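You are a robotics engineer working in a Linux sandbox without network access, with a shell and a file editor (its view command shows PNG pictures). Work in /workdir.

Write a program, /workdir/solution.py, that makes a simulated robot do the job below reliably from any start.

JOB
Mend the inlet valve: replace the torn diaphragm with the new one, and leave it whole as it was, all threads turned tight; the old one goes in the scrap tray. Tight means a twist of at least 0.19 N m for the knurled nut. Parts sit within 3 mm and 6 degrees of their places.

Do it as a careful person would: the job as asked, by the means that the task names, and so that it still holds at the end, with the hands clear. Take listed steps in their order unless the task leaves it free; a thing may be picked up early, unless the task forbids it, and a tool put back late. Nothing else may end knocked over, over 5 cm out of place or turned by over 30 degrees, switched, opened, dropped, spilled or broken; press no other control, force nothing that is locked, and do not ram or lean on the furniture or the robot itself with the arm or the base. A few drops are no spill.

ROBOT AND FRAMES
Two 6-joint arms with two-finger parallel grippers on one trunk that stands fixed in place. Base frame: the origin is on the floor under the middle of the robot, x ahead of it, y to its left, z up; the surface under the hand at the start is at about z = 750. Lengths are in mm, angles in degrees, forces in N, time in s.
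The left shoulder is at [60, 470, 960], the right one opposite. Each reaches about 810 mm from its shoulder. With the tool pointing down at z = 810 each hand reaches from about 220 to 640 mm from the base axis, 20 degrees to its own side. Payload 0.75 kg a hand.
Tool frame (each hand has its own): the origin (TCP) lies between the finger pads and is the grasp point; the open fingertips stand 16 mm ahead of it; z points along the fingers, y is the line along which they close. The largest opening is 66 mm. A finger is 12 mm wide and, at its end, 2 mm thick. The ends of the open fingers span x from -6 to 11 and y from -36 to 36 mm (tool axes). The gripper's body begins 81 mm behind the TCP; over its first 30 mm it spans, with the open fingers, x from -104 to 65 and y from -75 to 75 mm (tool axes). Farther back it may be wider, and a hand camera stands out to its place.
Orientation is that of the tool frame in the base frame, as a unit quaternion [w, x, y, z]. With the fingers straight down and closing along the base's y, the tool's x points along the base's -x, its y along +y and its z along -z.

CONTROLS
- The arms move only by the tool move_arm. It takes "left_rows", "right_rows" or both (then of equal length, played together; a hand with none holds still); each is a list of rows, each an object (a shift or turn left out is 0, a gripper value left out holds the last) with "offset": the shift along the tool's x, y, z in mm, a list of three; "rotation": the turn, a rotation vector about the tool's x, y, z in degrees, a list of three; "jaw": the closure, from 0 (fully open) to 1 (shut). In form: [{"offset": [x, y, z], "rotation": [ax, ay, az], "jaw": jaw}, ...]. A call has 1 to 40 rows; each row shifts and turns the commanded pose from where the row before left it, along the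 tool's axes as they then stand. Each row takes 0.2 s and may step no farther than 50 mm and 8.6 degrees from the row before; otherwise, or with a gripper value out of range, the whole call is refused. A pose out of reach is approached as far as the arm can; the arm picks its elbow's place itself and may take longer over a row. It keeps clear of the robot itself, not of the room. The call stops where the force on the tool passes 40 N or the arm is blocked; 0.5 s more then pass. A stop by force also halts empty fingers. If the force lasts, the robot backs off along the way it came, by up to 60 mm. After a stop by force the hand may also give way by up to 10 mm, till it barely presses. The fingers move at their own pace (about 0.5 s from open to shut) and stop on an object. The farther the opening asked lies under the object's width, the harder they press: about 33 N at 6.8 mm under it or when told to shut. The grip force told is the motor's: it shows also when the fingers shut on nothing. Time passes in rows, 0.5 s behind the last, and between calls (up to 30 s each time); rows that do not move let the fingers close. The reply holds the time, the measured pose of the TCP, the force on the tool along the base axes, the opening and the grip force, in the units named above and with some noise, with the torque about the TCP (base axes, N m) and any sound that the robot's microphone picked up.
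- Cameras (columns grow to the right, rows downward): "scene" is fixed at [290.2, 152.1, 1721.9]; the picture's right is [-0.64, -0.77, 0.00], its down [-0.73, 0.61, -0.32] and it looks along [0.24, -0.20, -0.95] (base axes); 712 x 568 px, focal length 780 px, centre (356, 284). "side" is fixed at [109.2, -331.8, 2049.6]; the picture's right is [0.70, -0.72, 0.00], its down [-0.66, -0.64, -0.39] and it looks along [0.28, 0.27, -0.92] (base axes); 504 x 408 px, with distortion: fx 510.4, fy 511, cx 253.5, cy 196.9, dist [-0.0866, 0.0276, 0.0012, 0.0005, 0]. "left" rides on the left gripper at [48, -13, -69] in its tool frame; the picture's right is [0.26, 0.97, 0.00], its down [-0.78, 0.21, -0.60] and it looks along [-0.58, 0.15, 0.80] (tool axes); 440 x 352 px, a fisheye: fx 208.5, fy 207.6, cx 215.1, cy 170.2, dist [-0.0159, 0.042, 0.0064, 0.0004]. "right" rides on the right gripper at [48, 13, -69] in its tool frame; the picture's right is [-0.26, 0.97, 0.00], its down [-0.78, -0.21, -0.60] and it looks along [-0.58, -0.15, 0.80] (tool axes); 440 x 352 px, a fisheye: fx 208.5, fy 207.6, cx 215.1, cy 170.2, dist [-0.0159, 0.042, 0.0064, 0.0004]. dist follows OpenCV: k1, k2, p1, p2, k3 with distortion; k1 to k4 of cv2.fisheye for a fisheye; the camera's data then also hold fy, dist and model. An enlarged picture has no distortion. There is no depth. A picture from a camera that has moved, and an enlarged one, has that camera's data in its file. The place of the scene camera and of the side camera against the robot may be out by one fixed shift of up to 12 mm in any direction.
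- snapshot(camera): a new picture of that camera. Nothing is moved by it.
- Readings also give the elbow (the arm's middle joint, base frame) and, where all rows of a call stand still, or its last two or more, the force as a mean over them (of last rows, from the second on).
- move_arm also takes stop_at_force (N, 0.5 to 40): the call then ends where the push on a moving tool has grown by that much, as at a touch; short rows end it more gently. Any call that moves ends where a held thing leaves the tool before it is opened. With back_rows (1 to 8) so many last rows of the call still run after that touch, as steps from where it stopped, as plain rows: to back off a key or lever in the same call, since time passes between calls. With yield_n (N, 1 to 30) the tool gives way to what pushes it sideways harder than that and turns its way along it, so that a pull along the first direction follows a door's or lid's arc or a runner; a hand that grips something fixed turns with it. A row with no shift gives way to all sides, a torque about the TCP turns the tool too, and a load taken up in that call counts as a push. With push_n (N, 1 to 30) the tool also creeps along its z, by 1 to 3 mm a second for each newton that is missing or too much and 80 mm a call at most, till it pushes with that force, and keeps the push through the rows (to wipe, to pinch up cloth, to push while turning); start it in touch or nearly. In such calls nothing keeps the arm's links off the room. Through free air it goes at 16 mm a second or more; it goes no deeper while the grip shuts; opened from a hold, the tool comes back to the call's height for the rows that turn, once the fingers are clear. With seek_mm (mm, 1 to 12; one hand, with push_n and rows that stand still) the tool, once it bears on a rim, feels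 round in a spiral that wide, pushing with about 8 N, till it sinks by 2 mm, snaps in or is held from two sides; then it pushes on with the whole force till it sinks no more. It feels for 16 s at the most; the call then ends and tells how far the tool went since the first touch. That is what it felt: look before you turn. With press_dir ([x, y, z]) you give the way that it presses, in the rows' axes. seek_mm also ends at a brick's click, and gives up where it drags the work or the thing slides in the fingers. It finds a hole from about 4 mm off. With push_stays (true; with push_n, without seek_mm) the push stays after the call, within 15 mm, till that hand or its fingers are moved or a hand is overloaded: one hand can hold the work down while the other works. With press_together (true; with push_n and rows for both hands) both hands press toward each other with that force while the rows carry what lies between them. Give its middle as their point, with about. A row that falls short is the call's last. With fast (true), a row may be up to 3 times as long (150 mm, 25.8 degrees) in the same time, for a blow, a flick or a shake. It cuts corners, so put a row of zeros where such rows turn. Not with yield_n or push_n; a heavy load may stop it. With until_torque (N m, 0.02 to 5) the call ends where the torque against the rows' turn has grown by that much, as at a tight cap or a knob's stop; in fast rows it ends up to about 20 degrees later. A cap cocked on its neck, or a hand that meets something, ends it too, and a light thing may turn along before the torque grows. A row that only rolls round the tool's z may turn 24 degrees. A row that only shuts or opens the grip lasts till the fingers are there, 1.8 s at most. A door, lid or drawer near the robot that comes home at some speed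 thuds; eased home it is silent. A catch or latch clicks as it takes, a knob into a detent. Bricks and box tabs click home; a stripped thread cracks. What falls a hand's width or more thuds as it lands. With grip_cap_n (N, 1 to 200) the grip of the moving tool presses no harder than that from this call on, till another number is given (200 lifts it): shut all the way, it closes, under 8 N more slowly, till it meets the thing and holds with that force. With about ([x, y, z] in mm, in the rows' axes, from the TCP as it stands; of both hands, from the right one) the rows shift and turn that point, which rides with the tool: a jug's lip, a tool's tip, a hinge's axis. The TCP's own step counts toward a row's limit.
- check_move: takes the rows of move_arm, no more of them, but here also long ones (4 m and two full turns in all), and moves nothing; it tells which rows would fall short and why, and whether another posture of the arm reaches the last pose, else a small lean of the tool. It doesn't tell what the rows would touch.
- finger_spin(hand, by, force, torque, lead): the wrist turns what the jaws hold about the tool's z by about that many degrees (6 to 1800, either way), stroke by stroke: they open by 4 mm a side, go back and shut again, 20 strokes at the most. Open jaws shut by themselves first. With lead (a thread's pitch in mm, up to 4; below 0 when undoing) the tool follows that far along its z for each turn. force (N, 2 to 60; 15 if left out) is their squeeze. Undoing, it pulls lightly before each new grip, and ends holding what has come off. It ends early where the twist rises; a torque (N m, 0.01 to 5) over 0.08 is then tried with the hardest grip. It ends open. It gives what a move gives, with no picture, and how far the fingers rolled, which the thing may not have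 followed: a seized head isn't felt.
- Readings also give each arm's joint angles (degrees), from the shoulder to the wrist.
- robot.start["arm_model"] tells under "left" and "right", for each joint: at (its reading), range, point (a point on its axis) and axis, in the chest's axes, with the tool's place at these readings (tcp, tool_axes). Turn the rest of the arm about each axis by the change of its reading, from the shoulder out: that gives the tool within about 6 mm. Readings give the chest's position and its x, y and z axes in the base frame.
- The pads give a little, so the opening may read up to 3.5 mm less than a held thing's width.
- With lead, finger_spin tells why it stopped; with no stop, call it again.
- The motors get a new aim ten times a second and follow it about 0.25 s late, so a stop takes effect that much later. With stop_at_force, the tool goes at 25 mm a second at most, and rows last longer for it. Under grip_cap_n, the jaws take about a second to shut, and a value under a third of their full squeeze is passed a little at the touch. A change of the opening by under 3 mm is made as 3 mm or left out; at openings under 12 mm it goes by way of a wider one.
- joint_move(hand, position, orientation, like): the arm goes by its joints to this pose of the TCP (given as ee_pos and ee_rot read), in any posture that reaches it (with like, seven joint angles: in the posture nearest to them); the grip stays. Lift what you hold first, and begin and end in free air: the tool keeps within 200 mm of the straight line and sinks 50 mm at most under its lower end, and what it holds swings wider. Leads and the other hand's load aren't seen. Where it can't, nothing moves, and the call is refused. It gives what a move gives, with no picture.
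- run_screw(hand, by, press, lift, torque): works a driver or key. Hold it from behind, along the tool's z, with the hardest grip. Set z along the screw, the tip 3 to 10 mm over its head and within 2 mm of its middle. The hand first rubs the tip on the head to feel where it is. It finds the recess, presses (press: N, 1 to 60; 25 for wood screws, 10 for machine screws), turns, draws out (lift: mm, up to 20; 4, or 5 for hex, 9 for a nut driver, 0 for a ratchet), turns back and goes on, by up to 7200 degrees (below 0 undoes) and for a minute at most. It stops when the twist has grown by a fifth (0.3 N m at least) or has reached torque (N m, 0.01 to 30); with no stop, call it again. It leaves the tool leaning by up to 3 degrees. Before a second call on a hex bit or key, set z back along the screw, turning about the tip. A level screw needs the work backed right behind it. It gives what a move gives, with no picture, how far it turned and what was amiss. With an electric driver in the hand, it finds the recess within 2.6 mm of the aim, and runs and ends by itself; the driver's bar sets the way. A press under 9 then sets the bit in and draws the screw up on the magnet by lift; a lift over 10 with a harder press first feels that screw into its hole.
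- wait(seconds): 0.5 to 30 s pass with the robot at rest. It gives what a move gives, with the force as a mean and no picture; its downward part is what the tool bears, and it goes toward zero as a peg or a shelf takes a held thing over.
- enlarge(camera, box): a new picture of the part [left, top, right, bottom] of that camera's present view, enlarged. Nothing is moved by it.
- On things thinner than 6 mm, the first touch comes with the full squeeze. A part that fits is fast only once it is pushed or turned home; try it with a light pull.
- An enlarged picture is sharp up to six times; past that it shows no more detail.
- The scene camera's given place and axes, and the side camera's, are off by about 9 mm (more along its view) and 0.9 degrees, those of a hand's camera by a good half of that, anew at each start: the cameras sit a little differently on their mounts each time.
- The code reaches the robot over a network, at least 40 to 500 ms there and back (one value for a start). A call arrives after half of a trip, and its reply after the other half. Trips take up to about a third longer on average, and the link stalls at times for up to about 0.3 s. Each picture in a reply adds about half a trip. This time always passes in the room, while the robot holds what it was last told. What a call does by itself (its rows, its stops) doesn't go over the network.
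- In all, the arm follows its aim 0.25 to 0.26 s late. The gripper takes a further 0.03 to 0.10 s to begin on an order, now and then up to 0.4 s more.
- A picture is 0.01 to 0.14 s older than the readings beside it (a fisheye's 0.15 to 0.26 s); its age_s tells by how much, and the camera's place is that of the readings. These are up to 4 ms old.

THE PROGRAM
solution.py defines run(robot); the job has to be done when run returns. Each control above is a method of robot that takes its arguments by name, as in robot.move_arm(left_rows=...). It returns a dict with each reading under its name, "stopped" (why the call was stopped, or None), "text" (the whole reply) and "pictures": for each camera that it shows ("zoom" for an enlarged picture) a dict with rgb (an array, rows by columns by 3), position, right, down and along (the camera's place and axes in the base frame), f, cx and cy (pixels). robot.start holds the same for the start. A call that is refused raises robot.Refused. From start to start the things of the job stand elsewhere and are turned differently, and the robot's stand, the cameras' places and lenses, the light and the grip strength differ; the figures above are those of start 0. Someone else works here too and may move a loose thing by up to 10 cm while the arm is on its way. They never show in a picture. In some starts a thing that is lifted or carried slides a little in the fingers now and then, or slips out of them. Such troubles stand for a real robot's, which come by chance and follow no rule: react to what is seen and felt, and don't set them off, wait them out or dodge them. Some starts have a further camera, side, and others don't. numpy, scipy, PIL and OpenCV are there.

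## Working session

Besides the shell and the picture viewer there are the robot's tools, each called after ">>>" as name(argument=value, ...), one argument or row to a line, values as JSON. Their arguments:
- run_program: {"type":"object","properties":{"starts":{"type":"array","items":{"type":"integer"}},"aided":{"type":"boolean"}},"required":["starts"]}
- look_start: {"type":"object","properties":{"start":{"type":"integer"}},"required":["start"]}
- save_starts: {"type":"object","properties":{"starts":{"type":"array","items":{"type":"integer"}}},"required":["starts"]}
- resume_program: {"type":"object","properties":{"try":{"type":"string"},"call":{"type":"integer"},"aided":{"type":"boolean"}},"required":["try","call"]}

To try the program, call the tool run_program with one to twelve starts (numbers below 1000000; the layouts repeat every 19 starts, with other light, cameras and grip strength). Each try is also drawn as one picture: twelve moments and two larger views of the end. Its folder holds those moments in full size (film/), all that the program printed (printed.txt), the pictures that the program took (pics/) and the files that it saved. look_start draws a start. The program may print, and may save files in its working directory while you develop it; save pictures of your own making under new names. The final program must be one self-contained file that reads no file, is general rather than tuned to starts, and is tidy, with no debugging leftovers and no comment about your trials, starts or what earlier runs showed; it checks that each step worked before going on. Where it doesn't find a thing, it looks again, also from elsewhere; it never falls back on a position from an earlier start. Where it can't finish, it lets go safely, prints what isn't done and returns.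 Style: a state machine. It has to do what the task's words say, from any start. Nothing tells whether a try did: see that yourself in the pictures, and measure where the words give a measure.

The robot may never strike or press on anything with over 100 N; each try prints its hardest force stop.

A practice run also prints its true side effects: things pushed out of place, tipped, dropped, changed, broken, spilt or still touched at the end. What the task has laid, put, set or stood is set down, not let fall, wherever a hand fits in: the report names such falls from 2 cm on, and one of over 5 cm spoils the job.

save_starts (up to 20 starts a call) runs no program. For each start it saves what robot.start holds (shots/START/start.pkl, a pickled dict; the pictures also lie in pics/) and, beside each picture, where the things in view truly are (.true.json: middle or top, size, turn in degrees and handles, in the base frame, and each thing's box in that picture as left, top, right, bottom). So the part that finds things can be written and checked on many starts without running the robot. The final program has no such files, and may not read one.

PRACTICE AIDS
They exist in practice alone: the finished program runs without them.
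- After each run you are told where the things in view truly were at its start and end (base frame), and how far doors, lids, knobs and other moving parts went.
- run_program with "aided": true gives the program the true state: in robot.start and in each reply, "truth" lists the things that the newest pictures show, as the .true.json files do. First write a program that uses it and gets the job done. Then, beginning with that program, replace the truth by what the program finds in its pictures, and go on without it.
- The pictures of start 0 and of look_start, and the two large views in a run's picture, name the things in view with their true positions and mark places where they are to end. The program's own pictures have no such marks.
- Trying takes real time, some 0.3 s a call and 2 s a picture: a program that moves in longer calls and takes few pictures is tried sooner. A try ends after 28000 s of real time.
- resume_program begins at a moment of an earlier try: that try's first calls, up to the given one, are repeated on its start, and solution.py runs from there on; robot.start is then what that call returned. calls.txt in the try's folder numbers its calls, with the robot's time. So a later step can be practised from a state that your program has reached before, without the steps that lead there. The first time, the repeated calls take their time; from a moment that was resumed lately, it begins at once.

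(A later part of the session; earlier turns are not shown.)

```bash
cd /workdir && cat src/f_arm.py
```

```text
# ---------------------------------------------------------------- one arm

FULL_OPENING = 66.0
DOWN = turn(y=np.pi)
# How far each joint's command leads it against friction, and how quickly its sag under weight is learnt.
FRICTION = np.radians([0.14, 0.8, 0.28, 0.22, 0.22, 0.2])
SAG_GAIN = np.array([0.1, 0.7, 0.6, 0.2, 0.2, 0.1])
STIRRED = np.radians([0.04, 0.06, 0.06, 0.1, 0.1, 0.15])


def camera_pose(picture):
    axes = np.transpose([picture['right'], picture['down'], picture['along']])
    return rigid(Rotation.from_matrix(axes).as_matrix(), picture['position'])


def camera_pixels(picture, points):
    """Where points, given in a camera's frame, lie in its plain picture."""
    side = np.maximum(np.hypot(points[..., 0], points[..., 1]), 1e-6)
    terms = picture.get('dist', np.zeros(4))
    if picture.get('model') == 'fisheye':
        angle = np.arctan2(side, points[..., 2])
        radius = angle * (1 + sum(k * angle ** (2 * n + 2) for n, k in enumerate(terms)))
    else:
        slope = np.minimum(side / np.maximum(points[..., 2], 1e-3), 1.5)
        radius = slope * (1 + terms[0] * slope ** 2 + terms[1] * slope ** 4)
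    focal = np.array([picture['f'], picture.get('fy', picture['f'])])
    return points[..., :2] * (radius / side)[..., None] * focal + [picture['cx'] - 0.5, picture['cy'] - 0.5]


class Arm:
    """Moves one arm in true poses: the motors' readings plus the offsets that the survey has found."""

    def __init__(self, robot, side):
        start = robot.start
        self.robot, self.side = robot, side
        self.sign = 1 if side == 'left' else -1
        self.chain = Chain(start['arm_model'][side], rigid(np.transpose(start['chest axes']), start['chest position']))
        self.offsets = np.zeros(6)
        self.read(start)
        self.lens = {key: value for key, value in start['pictures'][side].items() if key != 'rgb'}
        self.frame = np.array(start['pictures'][side]['rgb'].shape[1::-1])
        self.told_mount = self.mount = inv(self.tool) @ camera_pose(self.lens)
        self.aim = self.angles.copy()
        self.aim_known = False
        self.sag, self.friction = np.radians([0, -0.6, -0.2, 0, 0, 0]), FRICTION.copy()

    def read(self, reply):
        side = self.side
        w, x, y, z = reply[side + '_ee_rot']
        self.angles = np.radians(np.array(reply[side + '_joint angles'])[JOINTS])
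        self.sharpen(rigid(Rotation.from_quat([x, y, z, w]).as_matrix(), reply[side + '_ee_pos']), 0.05 * DEG)
        self.opening = reply[side + '_opening']
        self.force = np.array(reply.get(side + '_mean force', reply[side + '_wrist_force']))
        self.moment = np.array(reply[side + '_moment'])
        self.reply = reply
        return reply

    def sharpen(self, told, doubt):
        """Correct the joint angles, which are known within doubt, by a reading of the tool's pose."""
        pose, slopes, _ = self.chain.solve(self.angles)
        weights = 1 / np.array([0.1, 0.1, 0.1, 0.001, 0.001, 0.001])
        matrix = np.vstack([slopes * weights[:, None], np.eye(6) / doubt])
        wanted = np.r_[pose_gap(pose, told) * weights, np.zeros(6)]
        self.angles = self.angles + np.linalg.lstsq(matrix, wanted, rcond=None)[0]

    @property
    def tool(self):
        return self.chain.pose(self.angles + self.offsets)

    @property
    def camera(self):
        return self.tool @ self.mount

    def angles_for(self, pose):
        """The readings at which the tool truly has this pose."""
        angles = self.chain.angles(pose)
        if angles is None:
            raise Trouble(f'a pose is out of the {self.side} arm\'s reach')
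        angles -= self.offsets
        return np.r_[angles[:5], wrap(angles[5])]

    def reaches(self, pose, elbow=24.0, roll=165.0):
        """Whether the arm can take a pose with its elbow bent and its wrist rolled within these degrees."""
        angles = self.chain.angles(pose)
        return angles is not None and elbow < angles[2] / DEG < 165 and abs(wrap(angles[5] - self.offsets[5])) < roll * DEG

    def eased(self, pose):
        """The pose, with the fingers leant outward as far as it takes to keep the elbow bent."""
        axis = unit(np.cross(pose[:3, 3] - self.chain.shoulder, [0, 0, 1]))
        for lean in np.arange(0, 45, 3) * DEG:
            leant = rigid(turn(*axis * lean)[:3, :3] @ pose[:3, :3], pose[:3, 3])
            if self.reaches(leant, 30, 181):
                return leant
        return pose

    def rolled(self, pose, roll):
        """The pose, turned about the tool's axis till the last joint reads roll."""
        return self.chain.pose(np.r_[self.angles_for(pose)[:5], roll] + self.offsets)

    def play(self, aims, jaw=None, free=True, **options):
        """Command a list of joint angles, one row each. Gives the reason for a stop, or None."""
        if np.any(np.array(aims) < self.chain.range[:, 0]) or np.any(np.array(aims) > self.chain.range[:, 1]):
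            raise Trouble(f'a pose is beyond the {self.side} arm\'s joints')
        before, trend = self.angles, aims[-1] - ([self.aim] + list(aims))[max(len(aims) - 4, 0)]
        for first in range(0, len(aims), 40):
            batch = [self.aim] + list(aims[first:first + 40])
            poses = [self.chain.pose(aim) for aim in batch]
            steps = [to_vector(inv(a) @ b) for a, b in zip(poses, poses[1:])]
            steps = [np.r_[np.zeros(5), self.chain.roll_way * (b[5] - a[5])] if np.array_equal(a[:5], b[:5]) else step
                     for a, b, step in zip(batch, batch[1:], steps)]
            rows = [{'offset': step[:3].tolist(), 'rotation': np.degrees(step[3:]).tolist()} for step in steps]
            if jaw is not None:
                rows[0]['jaw'] = float(np.clip(1 - jaw / FULL_OPENING, 0, 1))
            reply = self.read(self.robot.move_arm(**{self.side + '_rows': rows}, **options))
            self.aim = batch[-1].copy()
            if reply['stopped']:
                self.lose_aim()
                return reply['stopped']
        if free and self.aim_known:
            self.learn(self.angles - before, trend)
        return None

    def learn(self, went, trend):
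        """A joint that has just moved in free air shows the lead it needs; one that stuck shows a bound."""
        way = np.sign(went)
        moved = (np.abs(went) > STIRRED) & (went * trend > 0)
        load = self.aim - self.angles - self.sag
        error = np.where(moved, load - way * self.friction, load - np.clip(load, -self.friction, self.friction))
        self.sag = self.sag + SAG_GAIN * error
        self.friction = np.clip(self.friction + 0.12 * error * np.where(moved, way, np.sign(load)), 0.5 * FRICTION, 1.8 * FRICTION)

    def lose_aim(self):
        """After a stop the command lies near the tool, but it is not told where."""
        self.aim, self.aim_known = self.angles.copy(), False

    def fix_aim(self):
        """Rows add up small errors. In free air, make the command known again by giving it outright."""
        pose = self.chain.pose(self.aim)
        x, y, z, w = Rotation.from_matrix(pose[:3, :3]).as_quat()
        try:
            self.read(self.robot.joint_move(hand=self.side, position=pose[:3, 3].tolist(), orientation=[w, x, y, z],
                                            like=np.insert(np.degrees(self.aim), 2, 0.0).tolist()))
            self.aim_known = True
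        except self.robot.Refused:
            pass

    def open_to(self, opening, **options):
        return self.play([self.aim], jaw=opening, free=False, **options)

    def roll_to(self, angle, pace=23.5, **options):
        """Turn the last joint alone."""
        count = max(1, int(np.ceil(abs(angle - self.aim[5]) / (pace * DEG))))
        return self.play([np.r_[self.aim[:5], a] for a in np.linspace(self.aim[5], angle, count + 1)[1:]], free=False, **options)

    def line(self, end, pace=20.0, swing=6.0):
        """Joint angles along the straight way from the present command to the command end."""
        start, goal = self.chain.pose(self.aim), self.chain.pose(end)
        gap = pose_gap(start, goal)
        count = int(max(1, np.ceil(np.linalg.norm(gap[:3]) / pace), np.ceil(np.linalg.norm(gap[3:]) / (swing * DEG))))
        aims = []
        for part in np.arange(1, count) / count:
            near = self.aim + part * (end - self.aim)
            pose = rigid(turn(*gap[3:] * part)[:3, :3] @ start[:3, :3], start[:3, 3] + gap[:3] * part)
            found = self.chain.angles(pose, near)
            aims.append(near if found is None else found)
        return aims + [end]

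    def swing_to(self, end, jaw=None, pace=35.0):
        """Go by the joints to the command end, easing in and out and not dipping on the way."""
        start = self.aim
        poses = [self.chain.pose(start + part * (end - start)) for part in np.linspace(0, 1, 9)]
        gaps = np.array([pose_gap(a, b) for a, b in zip(poses, poses[1:])])
        need = max(np.linalg.norm(gaps[:, :3], axis=1).max() / pace, np.linalg.norm(gaps[:, 3:], axis=1).max() / (7.5 * DEG))
        speeds = np.r_[0.35, 0.7, np.ones(max(int(np.ceil(8 * need - 2.1)), 0)), 0.7, 0.35]
        aims = []
        for part in np.cumsum(speeds) / speeds.sum():
            aim = start + part * (end - start)
            pose = self.chain.pose(aim)
            dip = poses[0][2, 3] + part * (poses[-1][2, 3] - poses[0][2, 3]) - pose[2, 3]
            raised = self.chain.angles(shift(z=dip) @ pose, aim) if dip > 1 else None
            aims.append(aim if raised is None else raised)
        return self.play(aims, jaw)

    def lead(self, goal):
        """The command that brings each joint to goal against its friction and its sag."""
        way = goal - self.angles
        held = np.clip(self.aim - goal - self.sag, -0.5 * self.friction, 0.5 * self.friction)
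        return goal + self.sag + np.where(np.abs(way) > STIRRED, np.sign(way) * self.friction, held)

    def step_to(self, pose, pace=20.0, jaw=None, **options):
        """Go straight to a true pose."""
        return self.play(self.line(self.lead(self.angles_for(pose)), pace), jaw, **options)

    def travel(self, pose, jaw=None):
        """Go through free air to a true pose."""
        goal = self.angles_for(pose)
        self.fix_aim()
        stop = self.swing_to(self.lead(goal), jaw)
        if stop:
            raise Trouble(f'the {self.side} arm was stopped on its way: {stop}')

    def rise(self, height, pace=12.0):
        """Go straight up to a height."""
        pose = self.tool
        if height > pose[2, 3] + 1:
            self.step_to(self.eased(shift(z=height - pose[2, 3]) @ pose), pace)

    def relax(self):
        """Stay, without pressing on anything."""
        self.play([self.angles + self.sag], free=False)

    def settle(self, pose, across=0.7, height=1.5, tries=8):
        """The joints stick and slip, so step towards a pose again and again. Gives the gap that is left."""
        for _ in range(tries):
            gap = pose_gap(self.tool, pose)
            if np.hypot(*gap[:2]) < across and abs(gap[2]) < height and np.linalg.norm(gap[3:]) < 1.5 * DEG:
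                break
            if self.step_to(pose, 8.0):
                break
        return pose_gap(self.tool, pose)[:3]

    def swung(self, angles, height):
        """The joint angles with the shoulder alone turned till the tool is at a height."""
        angles = angles.copy()
        for _ in range(2):
            pose, slopes, _ = self.chain.solve(angles + self.offsets)
            angles[1] += (height - pose[2, 3]) / slopes[2, 1]
        return angles

    def poise(self, pose, gap, across, tries=9):
        """Hover over a pose where a dip of the shoulder alone will lead to it."""
        hover = self.swung(self.angles_for(pose), pose[2, 3] + gap)
        for number in range(tries):
            miss = pose_gap(self.chain.pose(self.swung(self.angles, pose[2, 3]) + self.offsets), pose)
            level = abs(self.tool[2, 3] - pose[2, 3] - gap) < 0.5 * gap
            if level and np.hypot(*miss[:2]) < across * (1 + 0.1 * number) and np.linalg.norm(miss[3:]) < 1.5 * DEG:
                break
            if self.play(self.line(self.lead(hover), 8.0)):
                break

    def dip(self, height):
        """Go down a few millimetres by the shoulder alone, which keeps the other joints from slipping."""
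        start, end = self.angles + self.sag, self.swung(self.angles, height) + self.sag
        lead = np.sign(end - start) * self.friction
        self.play([start] + list(np.linspace(start + 0.6 * lead, end + lead, 5)), free=False)
        if self.tool[2, 3] > height + 1.5 and self.aim_known:
            self.play(list(np.linspace(self.aim, self.aim + self.swung(self.angles, height) - self.angles, 4)[1:]), free=False)

    def sink(self, pose, stride=9.0, lag=5.0):
        """Go down to a pose in strides, but no farther than where something bears the tool. Gives the height left."""
        above = self.tool[2, 3] - pose[2, 3]
        for height in np.linspace(above, 0, max(int(np.ceil(above / stride)), 1) + 1)[1:]:
            stop = self.step_to(shift(z=height) @ pose, 4.0, free=False)
            if stop or self.tool[2, 3] - pose[2, 3] - height > lag:
                break
        return self.tool[2, 3] - pose[2, 3]

    def picture(self, points, margin=8):
        """An enlarged view that holds the points, which are given in the camera's frame."""
        pixels = camera_pixels(self.lens, points)
        low = np.clip(pixels.min(0) - margin, 0, self.frame - 40)
        high = np.clip(pixels.max(0) + margin, low + 40, self.frame)
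        self.shot = self.robot.enlarge(camera=self.side, box=[int(v) for v in np.r_[low, high]])['pictures']['zoom']
        self.sharpen(camera_pose(self.shot) @ inv(self.told_mount), 0.15 * DEG)
        return View(self.shot)

    def fingers(self):
        """The fingers as an entry of a scene."""
        return finger_solids(max(self.opening, 0.0)), inv(self.mount)


def adjoint(pose):
    """Carries a small motion from the frame of pose to the frame that pose is given in."""
    rot, (x, y, z) = pose[:3, :3], pose[:3, 3]
    return np.block([[rot, np.array([[0, -z, y], [z, 0, -x], [-y, x, 0]]) @ rot], [np.zeros((3, 3)), rot]])


class Survey:
    """A Kalman filter over the valve's pose and each arm's joint offsets and camera mount."""

    OFFSETS = np.radians([0.6, 0.6, 0.6, 3.0, 3.0, 3.0])
    WANDER = np.radians([0.02, 0.03, 0.03, 0.04, 0.04, 0.04])

    def __init__(self, arms):
        self.arms = arms
        self.valve = None
        self.cover = np.zeros((6 + 12 * len(arms),) * 2)
        for arm in arms:
            joints, mount = self.slots(arm)
            self.cover[joints, joints] = np.diag(self.OFFSETS ** 2)
            self.cover[mount, mount] = spread(3, 3, 4, 0.5, 0.5, 0.5)

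    def slots(self, arm):
        first = 6 + 12 * self.arms.index(arm)
        return slice(first, first + 6), slice(first + 6, first + 12)

    def place_valve(self, pose, doubt):
        self.valve = pose
        self.cover[:6], self.cover[:, :6] = 0, 0
        self.cover[:6, :6] = doubt

    def slopes(self, arm, pose):
        """How a thing at pose seems to move in the camera, in its own axes, with the arm's unknowns."""
        tool, jacobian, _ = arm.chain.solve(arm.angles + arm.offsets)
        joints, mount = self.slots(arm)
        slopes = np.zeros((6, len(self.cover)))
        slopes[:, joints] = -adjoint(inv(pose) @ shift(*tool[:3, 3])) @ jacobian
        slopes[:, mount] = -adjoint(inv(pose) @ tool @ arm.mount)
        return slopes

    def valve_slopes(self, arm):
        slopes = self.slopes(arm, self.valve)
        slopes[:, :6] = np.eye(6)
        return slopes

    def doubt(self, slopes):
        return slopes @ self.cover @ slopes.T

    def wander(self, arm):
        joints = self.slots(arm)[0]
        self.cover[joints, joints] += np.diag(self.WANDER ** 2)

    def jolt(self, reach=1.5, twist=1.0):
        """The valve stands loose and may have slid on the board."""
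        self.cover[:6, :6] += spread(reach, reach, 0, 0, 0, twist)

    def update(self, slopes, miss, noise):
        gain = self.cover @ slopes.T @ np.linalg.inv(self.doubt(slopes) + noise)
        step = gain @ miss
        keep = np.eye(len(step)) - gain @ slopes
        self.cover = keep @ self.cover @ keep.T + gain @ noise @ gain.T
        if self.valve is not None:
            self.valve = self.valve @ from_vector(step[:6])
        for arm in self.arms:
            joints, mount = self.slots(arm)
            arm.offsets = arm.offsets + step[joints]
            arm.mount = arm.mount @ from_vector(step[mount])

    def saw_valve(self, arm, fit):
        noise = np.linalg.inv(fit.info + 1e-6 * np.eye(6)) + spread(0.1, 0.1, 0.1, 0.04, 0.04, 0.04)
        miss = to_vector(inv(self.valve) @ arm.camera @ fit.pose)
        curve = np.linalg.norm(miss[3:]) * np.linalg.norm(miss[:3])
        self.update(self.valve_slopes(arm), miss, noise + spread(curve, curve, curve, *[curve / 4] * 3))
        return miss

    def mount_slopes(self, arm):
        slopes = np.zeros((6, len(self.cover)))
        slopes[:, self.slots(arm)[1]] = -adjoint(arm.mount)
        return slopes

    def saw_fingers(self, arm, fit):
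        noise = np.linalg.inv(fit.info + 1e-6 * np.eye(6)) + spread(0.15, 0.15, 0.15, 0.3, 0.3, 0.3)
        miss = to_vector(arm.mount @ fit.pose)
        self.update(self.mount_slopes(arm), miss, noise)
        return miss
```

```bash
cd /workdir && cat src/g_bench.py src/h_hand.py
```

```text
# ---------------------------------------------------------------- what lies where

TABLE_TOP = 750.0
BOARD_THICKNESS = 9.0


class Part:
    """A loose part. It rides on its host (the survey's valve, an arm's camera, another part or None) at local."""

    def __init__(self, name, solids, seat, entry, grasp, opening, width, yaws=None, squeeze=200):
        self.name, self.solids, self.seat = name, solids, seat
        self.entry = entry                          # how high over its seat it meets its guides
        self.grasp = grasp                          # the TCP's height over its foot
        self.opening, self.width = opening, width   # the jaws' opening before and in the grip
        self.yaws = yaws                            # the hand's turns on it in degrees; None for a round part
        self.squeeze = squeeze                      # the cap on the grip's force
        self.host, self.local = None, None
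        self.corners = corners_of(solids)
        self.radius = np.linalg.norm(self.corners[:, :2], axis=1).max()


class Bench:
    """The valve and its parts, and the looks that keep their poses up to date."""

    def __init__(self, survey):
        self.survey = survey
        self.board = None
        self.nuts = [Part('nut', NUT, shift(x, 0, 102.3), 11.7, 20.2, 38, 23.8) for x in (-STUD, STUD)]
        self.yoke = Part('yoke', YOKE, shift(z=94.5), 19.5, 17.8, 46, 28.8, (0, 180))
        self.coil = Part('coil', COIL, shift(z=65), 39, 31, 54, 40, (45, 135))
        self.bonnet = Part('bonnet', BONNET, shift(z=42), 72, 53, 36, 19, (0, 180))
        self.plunger = Part('plunger', PLUNGER, shift(z=13.6), 8, 27, 26, 10.4)
        self.old, self.new = (Part(name, diaphragm_solids(stuff), shift(z=30.4), 10.4, 28, 30, 16, squeeze=16)
                              for name, stuff in (('torn diaphragm', 'brown'), ('new diaphragm', 'blue')))
        self.parts = self.nuts + [self.yoke, self.coil, self.bonnet, self.plunger, self.old, self.new]
        for part in self.parts[:-1]:
            part.host, part.local = survey, part.seat
        self.plunger.host = self.old

    def frame(self, host):
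        if host is None:
            return np.eye(4)
        if isinstance(host, Part):
            return self.pose(host)
        return host.camera if isinstance(host, Arm) else host.valve

    def pose(self, part):
        return self.frame(part.host) @ part.local

    def hand_over(self, part, host, pose=None):
        part.host, part.local = host, inv(self.frame(host)) @ (self.pose(part) if pose is None else pose)

    def held_by(self, arm):
        return next((part for part in self.parts if part.host is arm), None)

    def body(self):
        """The bare valve. While the bonnet is off, its recess shows the colour of the diaphragm in it."""
        inside = [part for part in (self.old, self.new) if part.host is self.survey and self.bonnet.host is not self.survey]
        return BODY + [disc(part.solids[0].stuff, 19.55, 40.8) for part in inside]

    def scenery(self, arm, without):
        """All but some things, as the arm's camera is to see them."""
        floor = self.survey.valve[2, 3]
        things = [(TABLE, shift(z=floor - BOARD_THICKNESS)), (BOARD, shift(z=floor - self.board[2, 3]) @ self.board)]
        things += [(part.solids, self.pose(part)) for part in self.parts if part.local is not None and part not in without]
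        if self.survey not in without:
            things.append((self.body(), self.survey.valve))
        to_camera = inv(arm.camera)
        return [arm.fingers()] + [(solids, to_camera @ pose) for solids, pose in things]

    def see_valve(self, arm):
        """Fit the valve, with the parts on it, to a new picture. Tells whether it was found."""
        survey = self.survey
        upper = [part for part in self.nuts + [self.yoke, self.coil, self.bonnet] if part.host is survey]
        model = self.body() + [solid.moved(part.local) for part in upper for solid in part.solids]
        survey.wander(arm)
        doubt = 1.5 * survey.doubt(survey.valve_slopes(arm)) + spread(0.7, 0.7, 0.7, 0.3, 0.3, 0.3)
        view = arm.picture(apply(inv(arm.camera) @ survey.valve, corners_of(model)), 8 + min(30, 2 * np.sqrt(doubt[0, 0])))
        others = self.scenery(arm, upper + [survey])
        fit = fit_model(view, model, inv(arm.camera) @ survey.valve, doubt, others)
        for _ in range(3):
            if fit.share > 0.85 or doubt[0, 0] < 9:
                break
            fit = max(fit, fit_model(view, model, fit.pose, spread(4, 4, 4, 2, 2, 2), others), key=lambda f: f.share)
        if fit.share > 0.6 and fit.count > 40:
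            survey.saw_valve(arm, fit)
            return True
        return False

    def see_part(self, arm, part, doubt, least=0.42):
        """Fit a part to a new picture; doubt is the covariance of its present pose. Tells whether it was found."""
        guess = inv(arm.camera) @ self.pose(part)
        reach = 2.5 * np.sqrt(doubt[0, 0]) * arm.lens['f'] / np.linalg.norm(guess[:3, 3])
        view = arm.picture(apply(guess, part.corners), 10 + reach)
        guess = inv(arm.camera) @ self.pose(part)
        riders = [other for other in self.parts if other.host is part]
        model = part.solids + [solid.moved(rider.local) for rider in riders for solid in rider.solids]
        fit = fit_model(view, model, guess, doubt, self.scenery(arm, [part] + riders))
        if fit.share > least and fit.count > 25:
            self.hand_over(part, part.host, arm.camera @ fit.pose)
            return True
        return False

    def see_fingers(self, arm):
        """Tie the camera's mount to the fingers that it sees."""
        solids = finger_solids(arm.opening, fit=True)
        view = arm.picture(apply(inv(arm.mount), [[x, y * (arm.opening / 2 + 8), z] for x in (-15, 20)
                                                  for y in (-1, 1) for z in (22, -15)]))
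        doubt = 1.5 * self.survey.doubt(self.survey.mount_slopes(arm)) + spread(0.5, 0.5, 0.5, 0.2, 0.2, 0.2)
        fit = fit_model(view, solids, inv(arm.mount), doubt, self.scenery(arm, [])[1:])
        if fit.share > 0.6:
            self.survey.saw_fingers(arm, fit)


# ---------------------------------------------------------------- handling the parts

CLEAR = 146.0   # height over the board at which a fingertip or a carried part passes over the valve
# The hand's outline in the tool's frame: x from and to, half the width, and the z that it comes down to.
HAND_BOXES = [(-104, 65, 75, -81), (25, 75, 36, -52)]
# Where the tries at a seat are aimed, along the tool's x and y.
SEARCH = [(0, 0), (0, 0), (0.9, 0), (-0.9, 0), (0, 0.9), (0, -0.9), (1.7, 0), (-1.7, 0), (0, 0), (0, 0)]


class Hand:
    """What one arm does with the parts."""

    def __init__(self, arm, bench):
        self.arm, self.bench, self.survey = arm, bench, bench.survey
        self.gripped = None

    def cruising_height(self):
        part = self.bench.held_by(self.arm)
        return self.survey.valve[2, 3] + CLEAR + max(16.4, part.grasp if part else 0)

    def go_over(self, pose, jaw=None):
        """Rise, and cross to above a pose of the tool."""
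        arm, height = self.arm, self.cruising_height()
        arm.rise(height, 20.0)
        arm.travel(arm.eased(shift(z=max(height - pose[2, 3], 0)) @ pose), jaw)

    def clearance(self, tool):
        """How far the hand's body stays from the studs."""
        tops = apply(inv(tool) @ self.survey.valve, [[x, 0, STUD_TOP + 8] for x in (-STUD, STUD)])
        gaps = [np.linalg.norm(np.maximum([low - x, x - high, abs(y) - half, z - depth], 0))
                for low, high, half, depth in HAND_BOXES for x, y, z in tops]
        return min(gaps)

    def best(self, tools):
        """The index of the handiest of some tool poses."""
        def cost(tool):
            if not self.arm.reaches(tool, 18):
                return np.inf
            return abs(self.arm.angles_for(tool)[5]) + 0.3 * max(20 - self.clearance(tool), 0)
        costs = [cost(tool) for tool in tools]
        if np.isinf(min(costs)):
            raise Trouble(f'the {self.arm.side} arm does not reach far enough')
        return int(np.argmin(costs))

    def grasp_on(self, part, yaw):
        """The tool's pose in the part's frame. The pads' middle lies a little towards the camera."""
        return upright(0, 0, part.grasp, yaw) @ DOWN @ shift(x=0 if part in self.bench.nuts else -1.5)

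    def look(self, part, reach=2.0, lean=0.5):
        """Find a part that is not in a hand; reach (mm) and lean (degrees) tell how unsure its pose is."""
        return self.bench.see_part(self.arm, part, spread(reach, reach, min(reach, 1.5), lean, lean, 2 * reach if part.yaws else 0.1))

    def look_at_load(self, part):
        """Find how a part lies in the fingers. It is taken to lie as it was gripped unless it has clearly slid."""
        for scale in (1, 4):
            part.local = self.gripped
            pivot = adjoint(inv(self.bench.pose(part)) @ self.arm.tool @ shift(x=2, z=12))
            doubt = pivot @ spread(0.8 * scale, 0.5, 0.5 * scale, 0.7, 1.5 * scale, 1.5 if part.yaws else 0.1) @ pivot.T
            found = self.bench.see_part(self.arm, part, doubt, 0.4)
            slid = to_vector(inv(self.gripped) @ part.local)
            if found and (scale > 1 or slid @ np.linalg.solve(doubt, slid) < 12):
                self.gripped = self.gripped if scale == 1 else part.local
                return True
        part.local = self.gripped
        return False

    def check_load(self, part):
        if not self.holds(part):
            raise Trouble(f'the {part.name} is not in the fingers')
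        self.look_at_load(part)

    def holds(self, part):
        return abs(self.arm.opening - part.width) < 2.6

    def tool_for(self, part, pose):
        """The tool's pose that gives the held part a pose."""
        return pose @ inv(self.arm.mount @ part.local)

    def pick(self, part, yaws):
        """Grip a part, with the hand at the handiest of some turns (degrees) on it, and lift it clear."""
        arm, bench = self.arm, self.bench
        grasps = [self.grasp_on(part, yaw * DEG) for yaw in yaws]
        grasp = grasps[self.best([bench.pose(part) @ grasp for grasp in grasps])]
        self.go_over(bench.pose(part) @ grasp, part.opening)
        for height, reach in ((48, 3.0), (24, 1.5)):
            pose = shift(z=height) @ bench.pose(part) @ grasp
            if pose[2, 3] < arm.tool[2, 3]:
                arm.step_to(arm.eased(pose))
            if not (self.look(part, reach, reach) if part.host is None else bench.see_valve(arm)):
                raise Trouble(f'the {part.name} is not where it was')
        gap = arm.settle(bench.pose(part) @ grasp, 0.9, 1.5)
        if np.linalg.norm(gap) > 3.5:
            raise Trouble(f'the hand does not get down to the {part.name}')
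        arm.open_to(0, grip_cap_n=part.squeeze if part.squeeze > 20 or self.bench.plunger.host is part else 5)
        if not self.holds(part):
            raise Trouble(f'the grip on the {part.name} is {arm.opening} mm wide')
        in_tool = inv(arm.tool) @ bench.pose(part)
        in_tool[1, 3] = 0
        guided = part.entry if part.host is not None else 0
        origin = part.host, part.local
        bench.hand_over(part, arm, arm.tool @ in_tool)
        self.gripped = part.local
        self.survey.jolt(0.7, 0.5)
        start = arm.tool[2, 3]
        arm.rise(start + 8, 2.0)
        if self.holds(part):
            arm.rise(start + guided + 14, 6.0)
        if not self.holds(part):
            part.host, part.local = origin
            raise Trouble(f'the {part.name} slipped out of the fingers')
        self.look_at_load(part)

    def let_go(self, part, host):
        """Open the fingers round a part that is borne, and draw them off it."""
        arm = self.arm
        arm.relax()
        self.bench.hand_over(part, host)
        arm.open_to(part.opening)
        arm.rise(arm.tool[2, 3] + 26, 6.0)

    def set_down(self, part, spots):
        """Stand the held part on the handiest of some poses."""
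        arm = self.arm
        spot = spots[self.best([self.tool_for(part, spot) for spot in spots])]
        self.go_over(self.tool_for(part, spot))
        arm.step_to(shift(z=30) @ self.tool_for(part, spot))
        self.check_load(part)
        tool = self.tool_for(part, spot)
        arm.settle(shift(z=10) @ tool, 2.0, 2.5, 3)
        for depth in (3, 7):
            if arm.sink(shift(z=-depth) @ tool) > 2.5:
                break
        self.let_go(part, None)
        self.look(part, 2.0, 1.0)

    def insert(self, part, host, turns, push):
        """Lower the held part into its seat on host, at the handiest of some turns. push is the overtravel in mm."""
        arm, bench = self.arm, self.bench
        seats = [part.seat @ turn(z=yaw * DEG) for yaw in turns]
        seat = seats[self.best([self.tool_for(part, bench.frame(host) @ seat) for seat in seats])]

        def tool(height):
            return self.tool_for(part, bench.frame(host) @ shift(z=height) @ seat)

        def look_at_host(reach):
            return bench.see_valve(arm) if host is self.survey else self.look(host, reach)

        self.go_over(tool(part.entry + 30))
        arm.step_to(arm.eased(tool(part.entry + 30)))
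        if not look_at_host(3.0):
            raise Trouble(f'the seat of the {part.name} is not where it was')
        for aside in SEARCH:
            arm.settle(tool(part.entry + 12), 2.0, 3.0, 3)
            look_at_host(1.5)
            self.check_load(part)
            arm.poise(tool(part.entry - 1) @ shift(*aside), 4.0, 0.4)
            arm.dip(tool(part.entry - 4.5)[2, 3])
            left = arm.sink(tool(-push)) - push
            self.survey.jolt(0.5, 0.4)
            if left < 1.8:
                return
            arm.rise(tool(part.entry + 10)[2, 3], 5.0)
        raise Trouble(f'the {part.name} does not go into its seat')

    def drag(self, target):
        """Slide the valve over the board to a pose, holding it low by its nearer end."""
        arm, bench, survey = self.arm, self.bench, self.survey
        end = np.sign(apply(inv(survey.valve), arm.chain.shoulder)[0])
        grasp = upright(40 * end, 0, 43, np.pi * (end > 0)) @ turn(y=-15 * DEG) @ DOWN
        self.go_over(survey.valve @ grasp @ shift(z=-100), FULL_OPENING)
        for back in (95, 60, 26):
            arm.settle(survey.valve @ grasp @ shift(z=-back), 1.5, 3.0, 3)
            if not bench.see_valve(arm):
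                raise Trouble('the valve is not where it was')
        if np.linalg.norm(arm.settle(survey.valve @ grasp, 1.5, 2.5, 4)) > 5:
            raise Trouble('the hand does not get down to the valve')
        arm.open_to(0, grip_cap_n=200)
        grip = inv(survey.valve) @ arm.tool
        for _ in range(60):
            gap = pose_gap(arm.tool, target @ grip)
            if abs(arm.opening - 55) > 4 or (np.hypot(*gap[:2]) < 2.5 and abs(gap[5]) < 2 * DEG):
                break
            gap[:2] *= min(1.0, 7 / np.hypot(*gap[:2]))
            gap[5] = np.clip(gap[5], -1.5 * DEG, 1.5 * DEG)
            goal = arm.angles_for(rigid(turn(*gap[3:])[:3, :3] @ arm.tool[:3, :3], arm.tool[:3, 3] + gap[:3]))
            if arm.play(arm.line(arm.aim + 0.8 * (goal - arm.angles), 5.0, 2.0), free=False):
                break
        arm.play(arm.line(arm.angles + arm.sag, 8.0, 2.0), free=False)
        slid = inv(survey.valve) @ arm.tool @ inv(grip)
        survey.valve = survey.valve @ upright(*slid[:2, 3], 0, yaw_of(slid))
        survey.jolt(3.0, 3.0)
        arm.open_to(FULL_OPENING)
        arm.step_to(arm.tool @ shift(z=-30), 8.0)
        arm.step_to(arm.tool @ shift(z=-65))
        if not bench.see_valve(arm):
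            raise Trouble('the valve is not where it was slid to')
```

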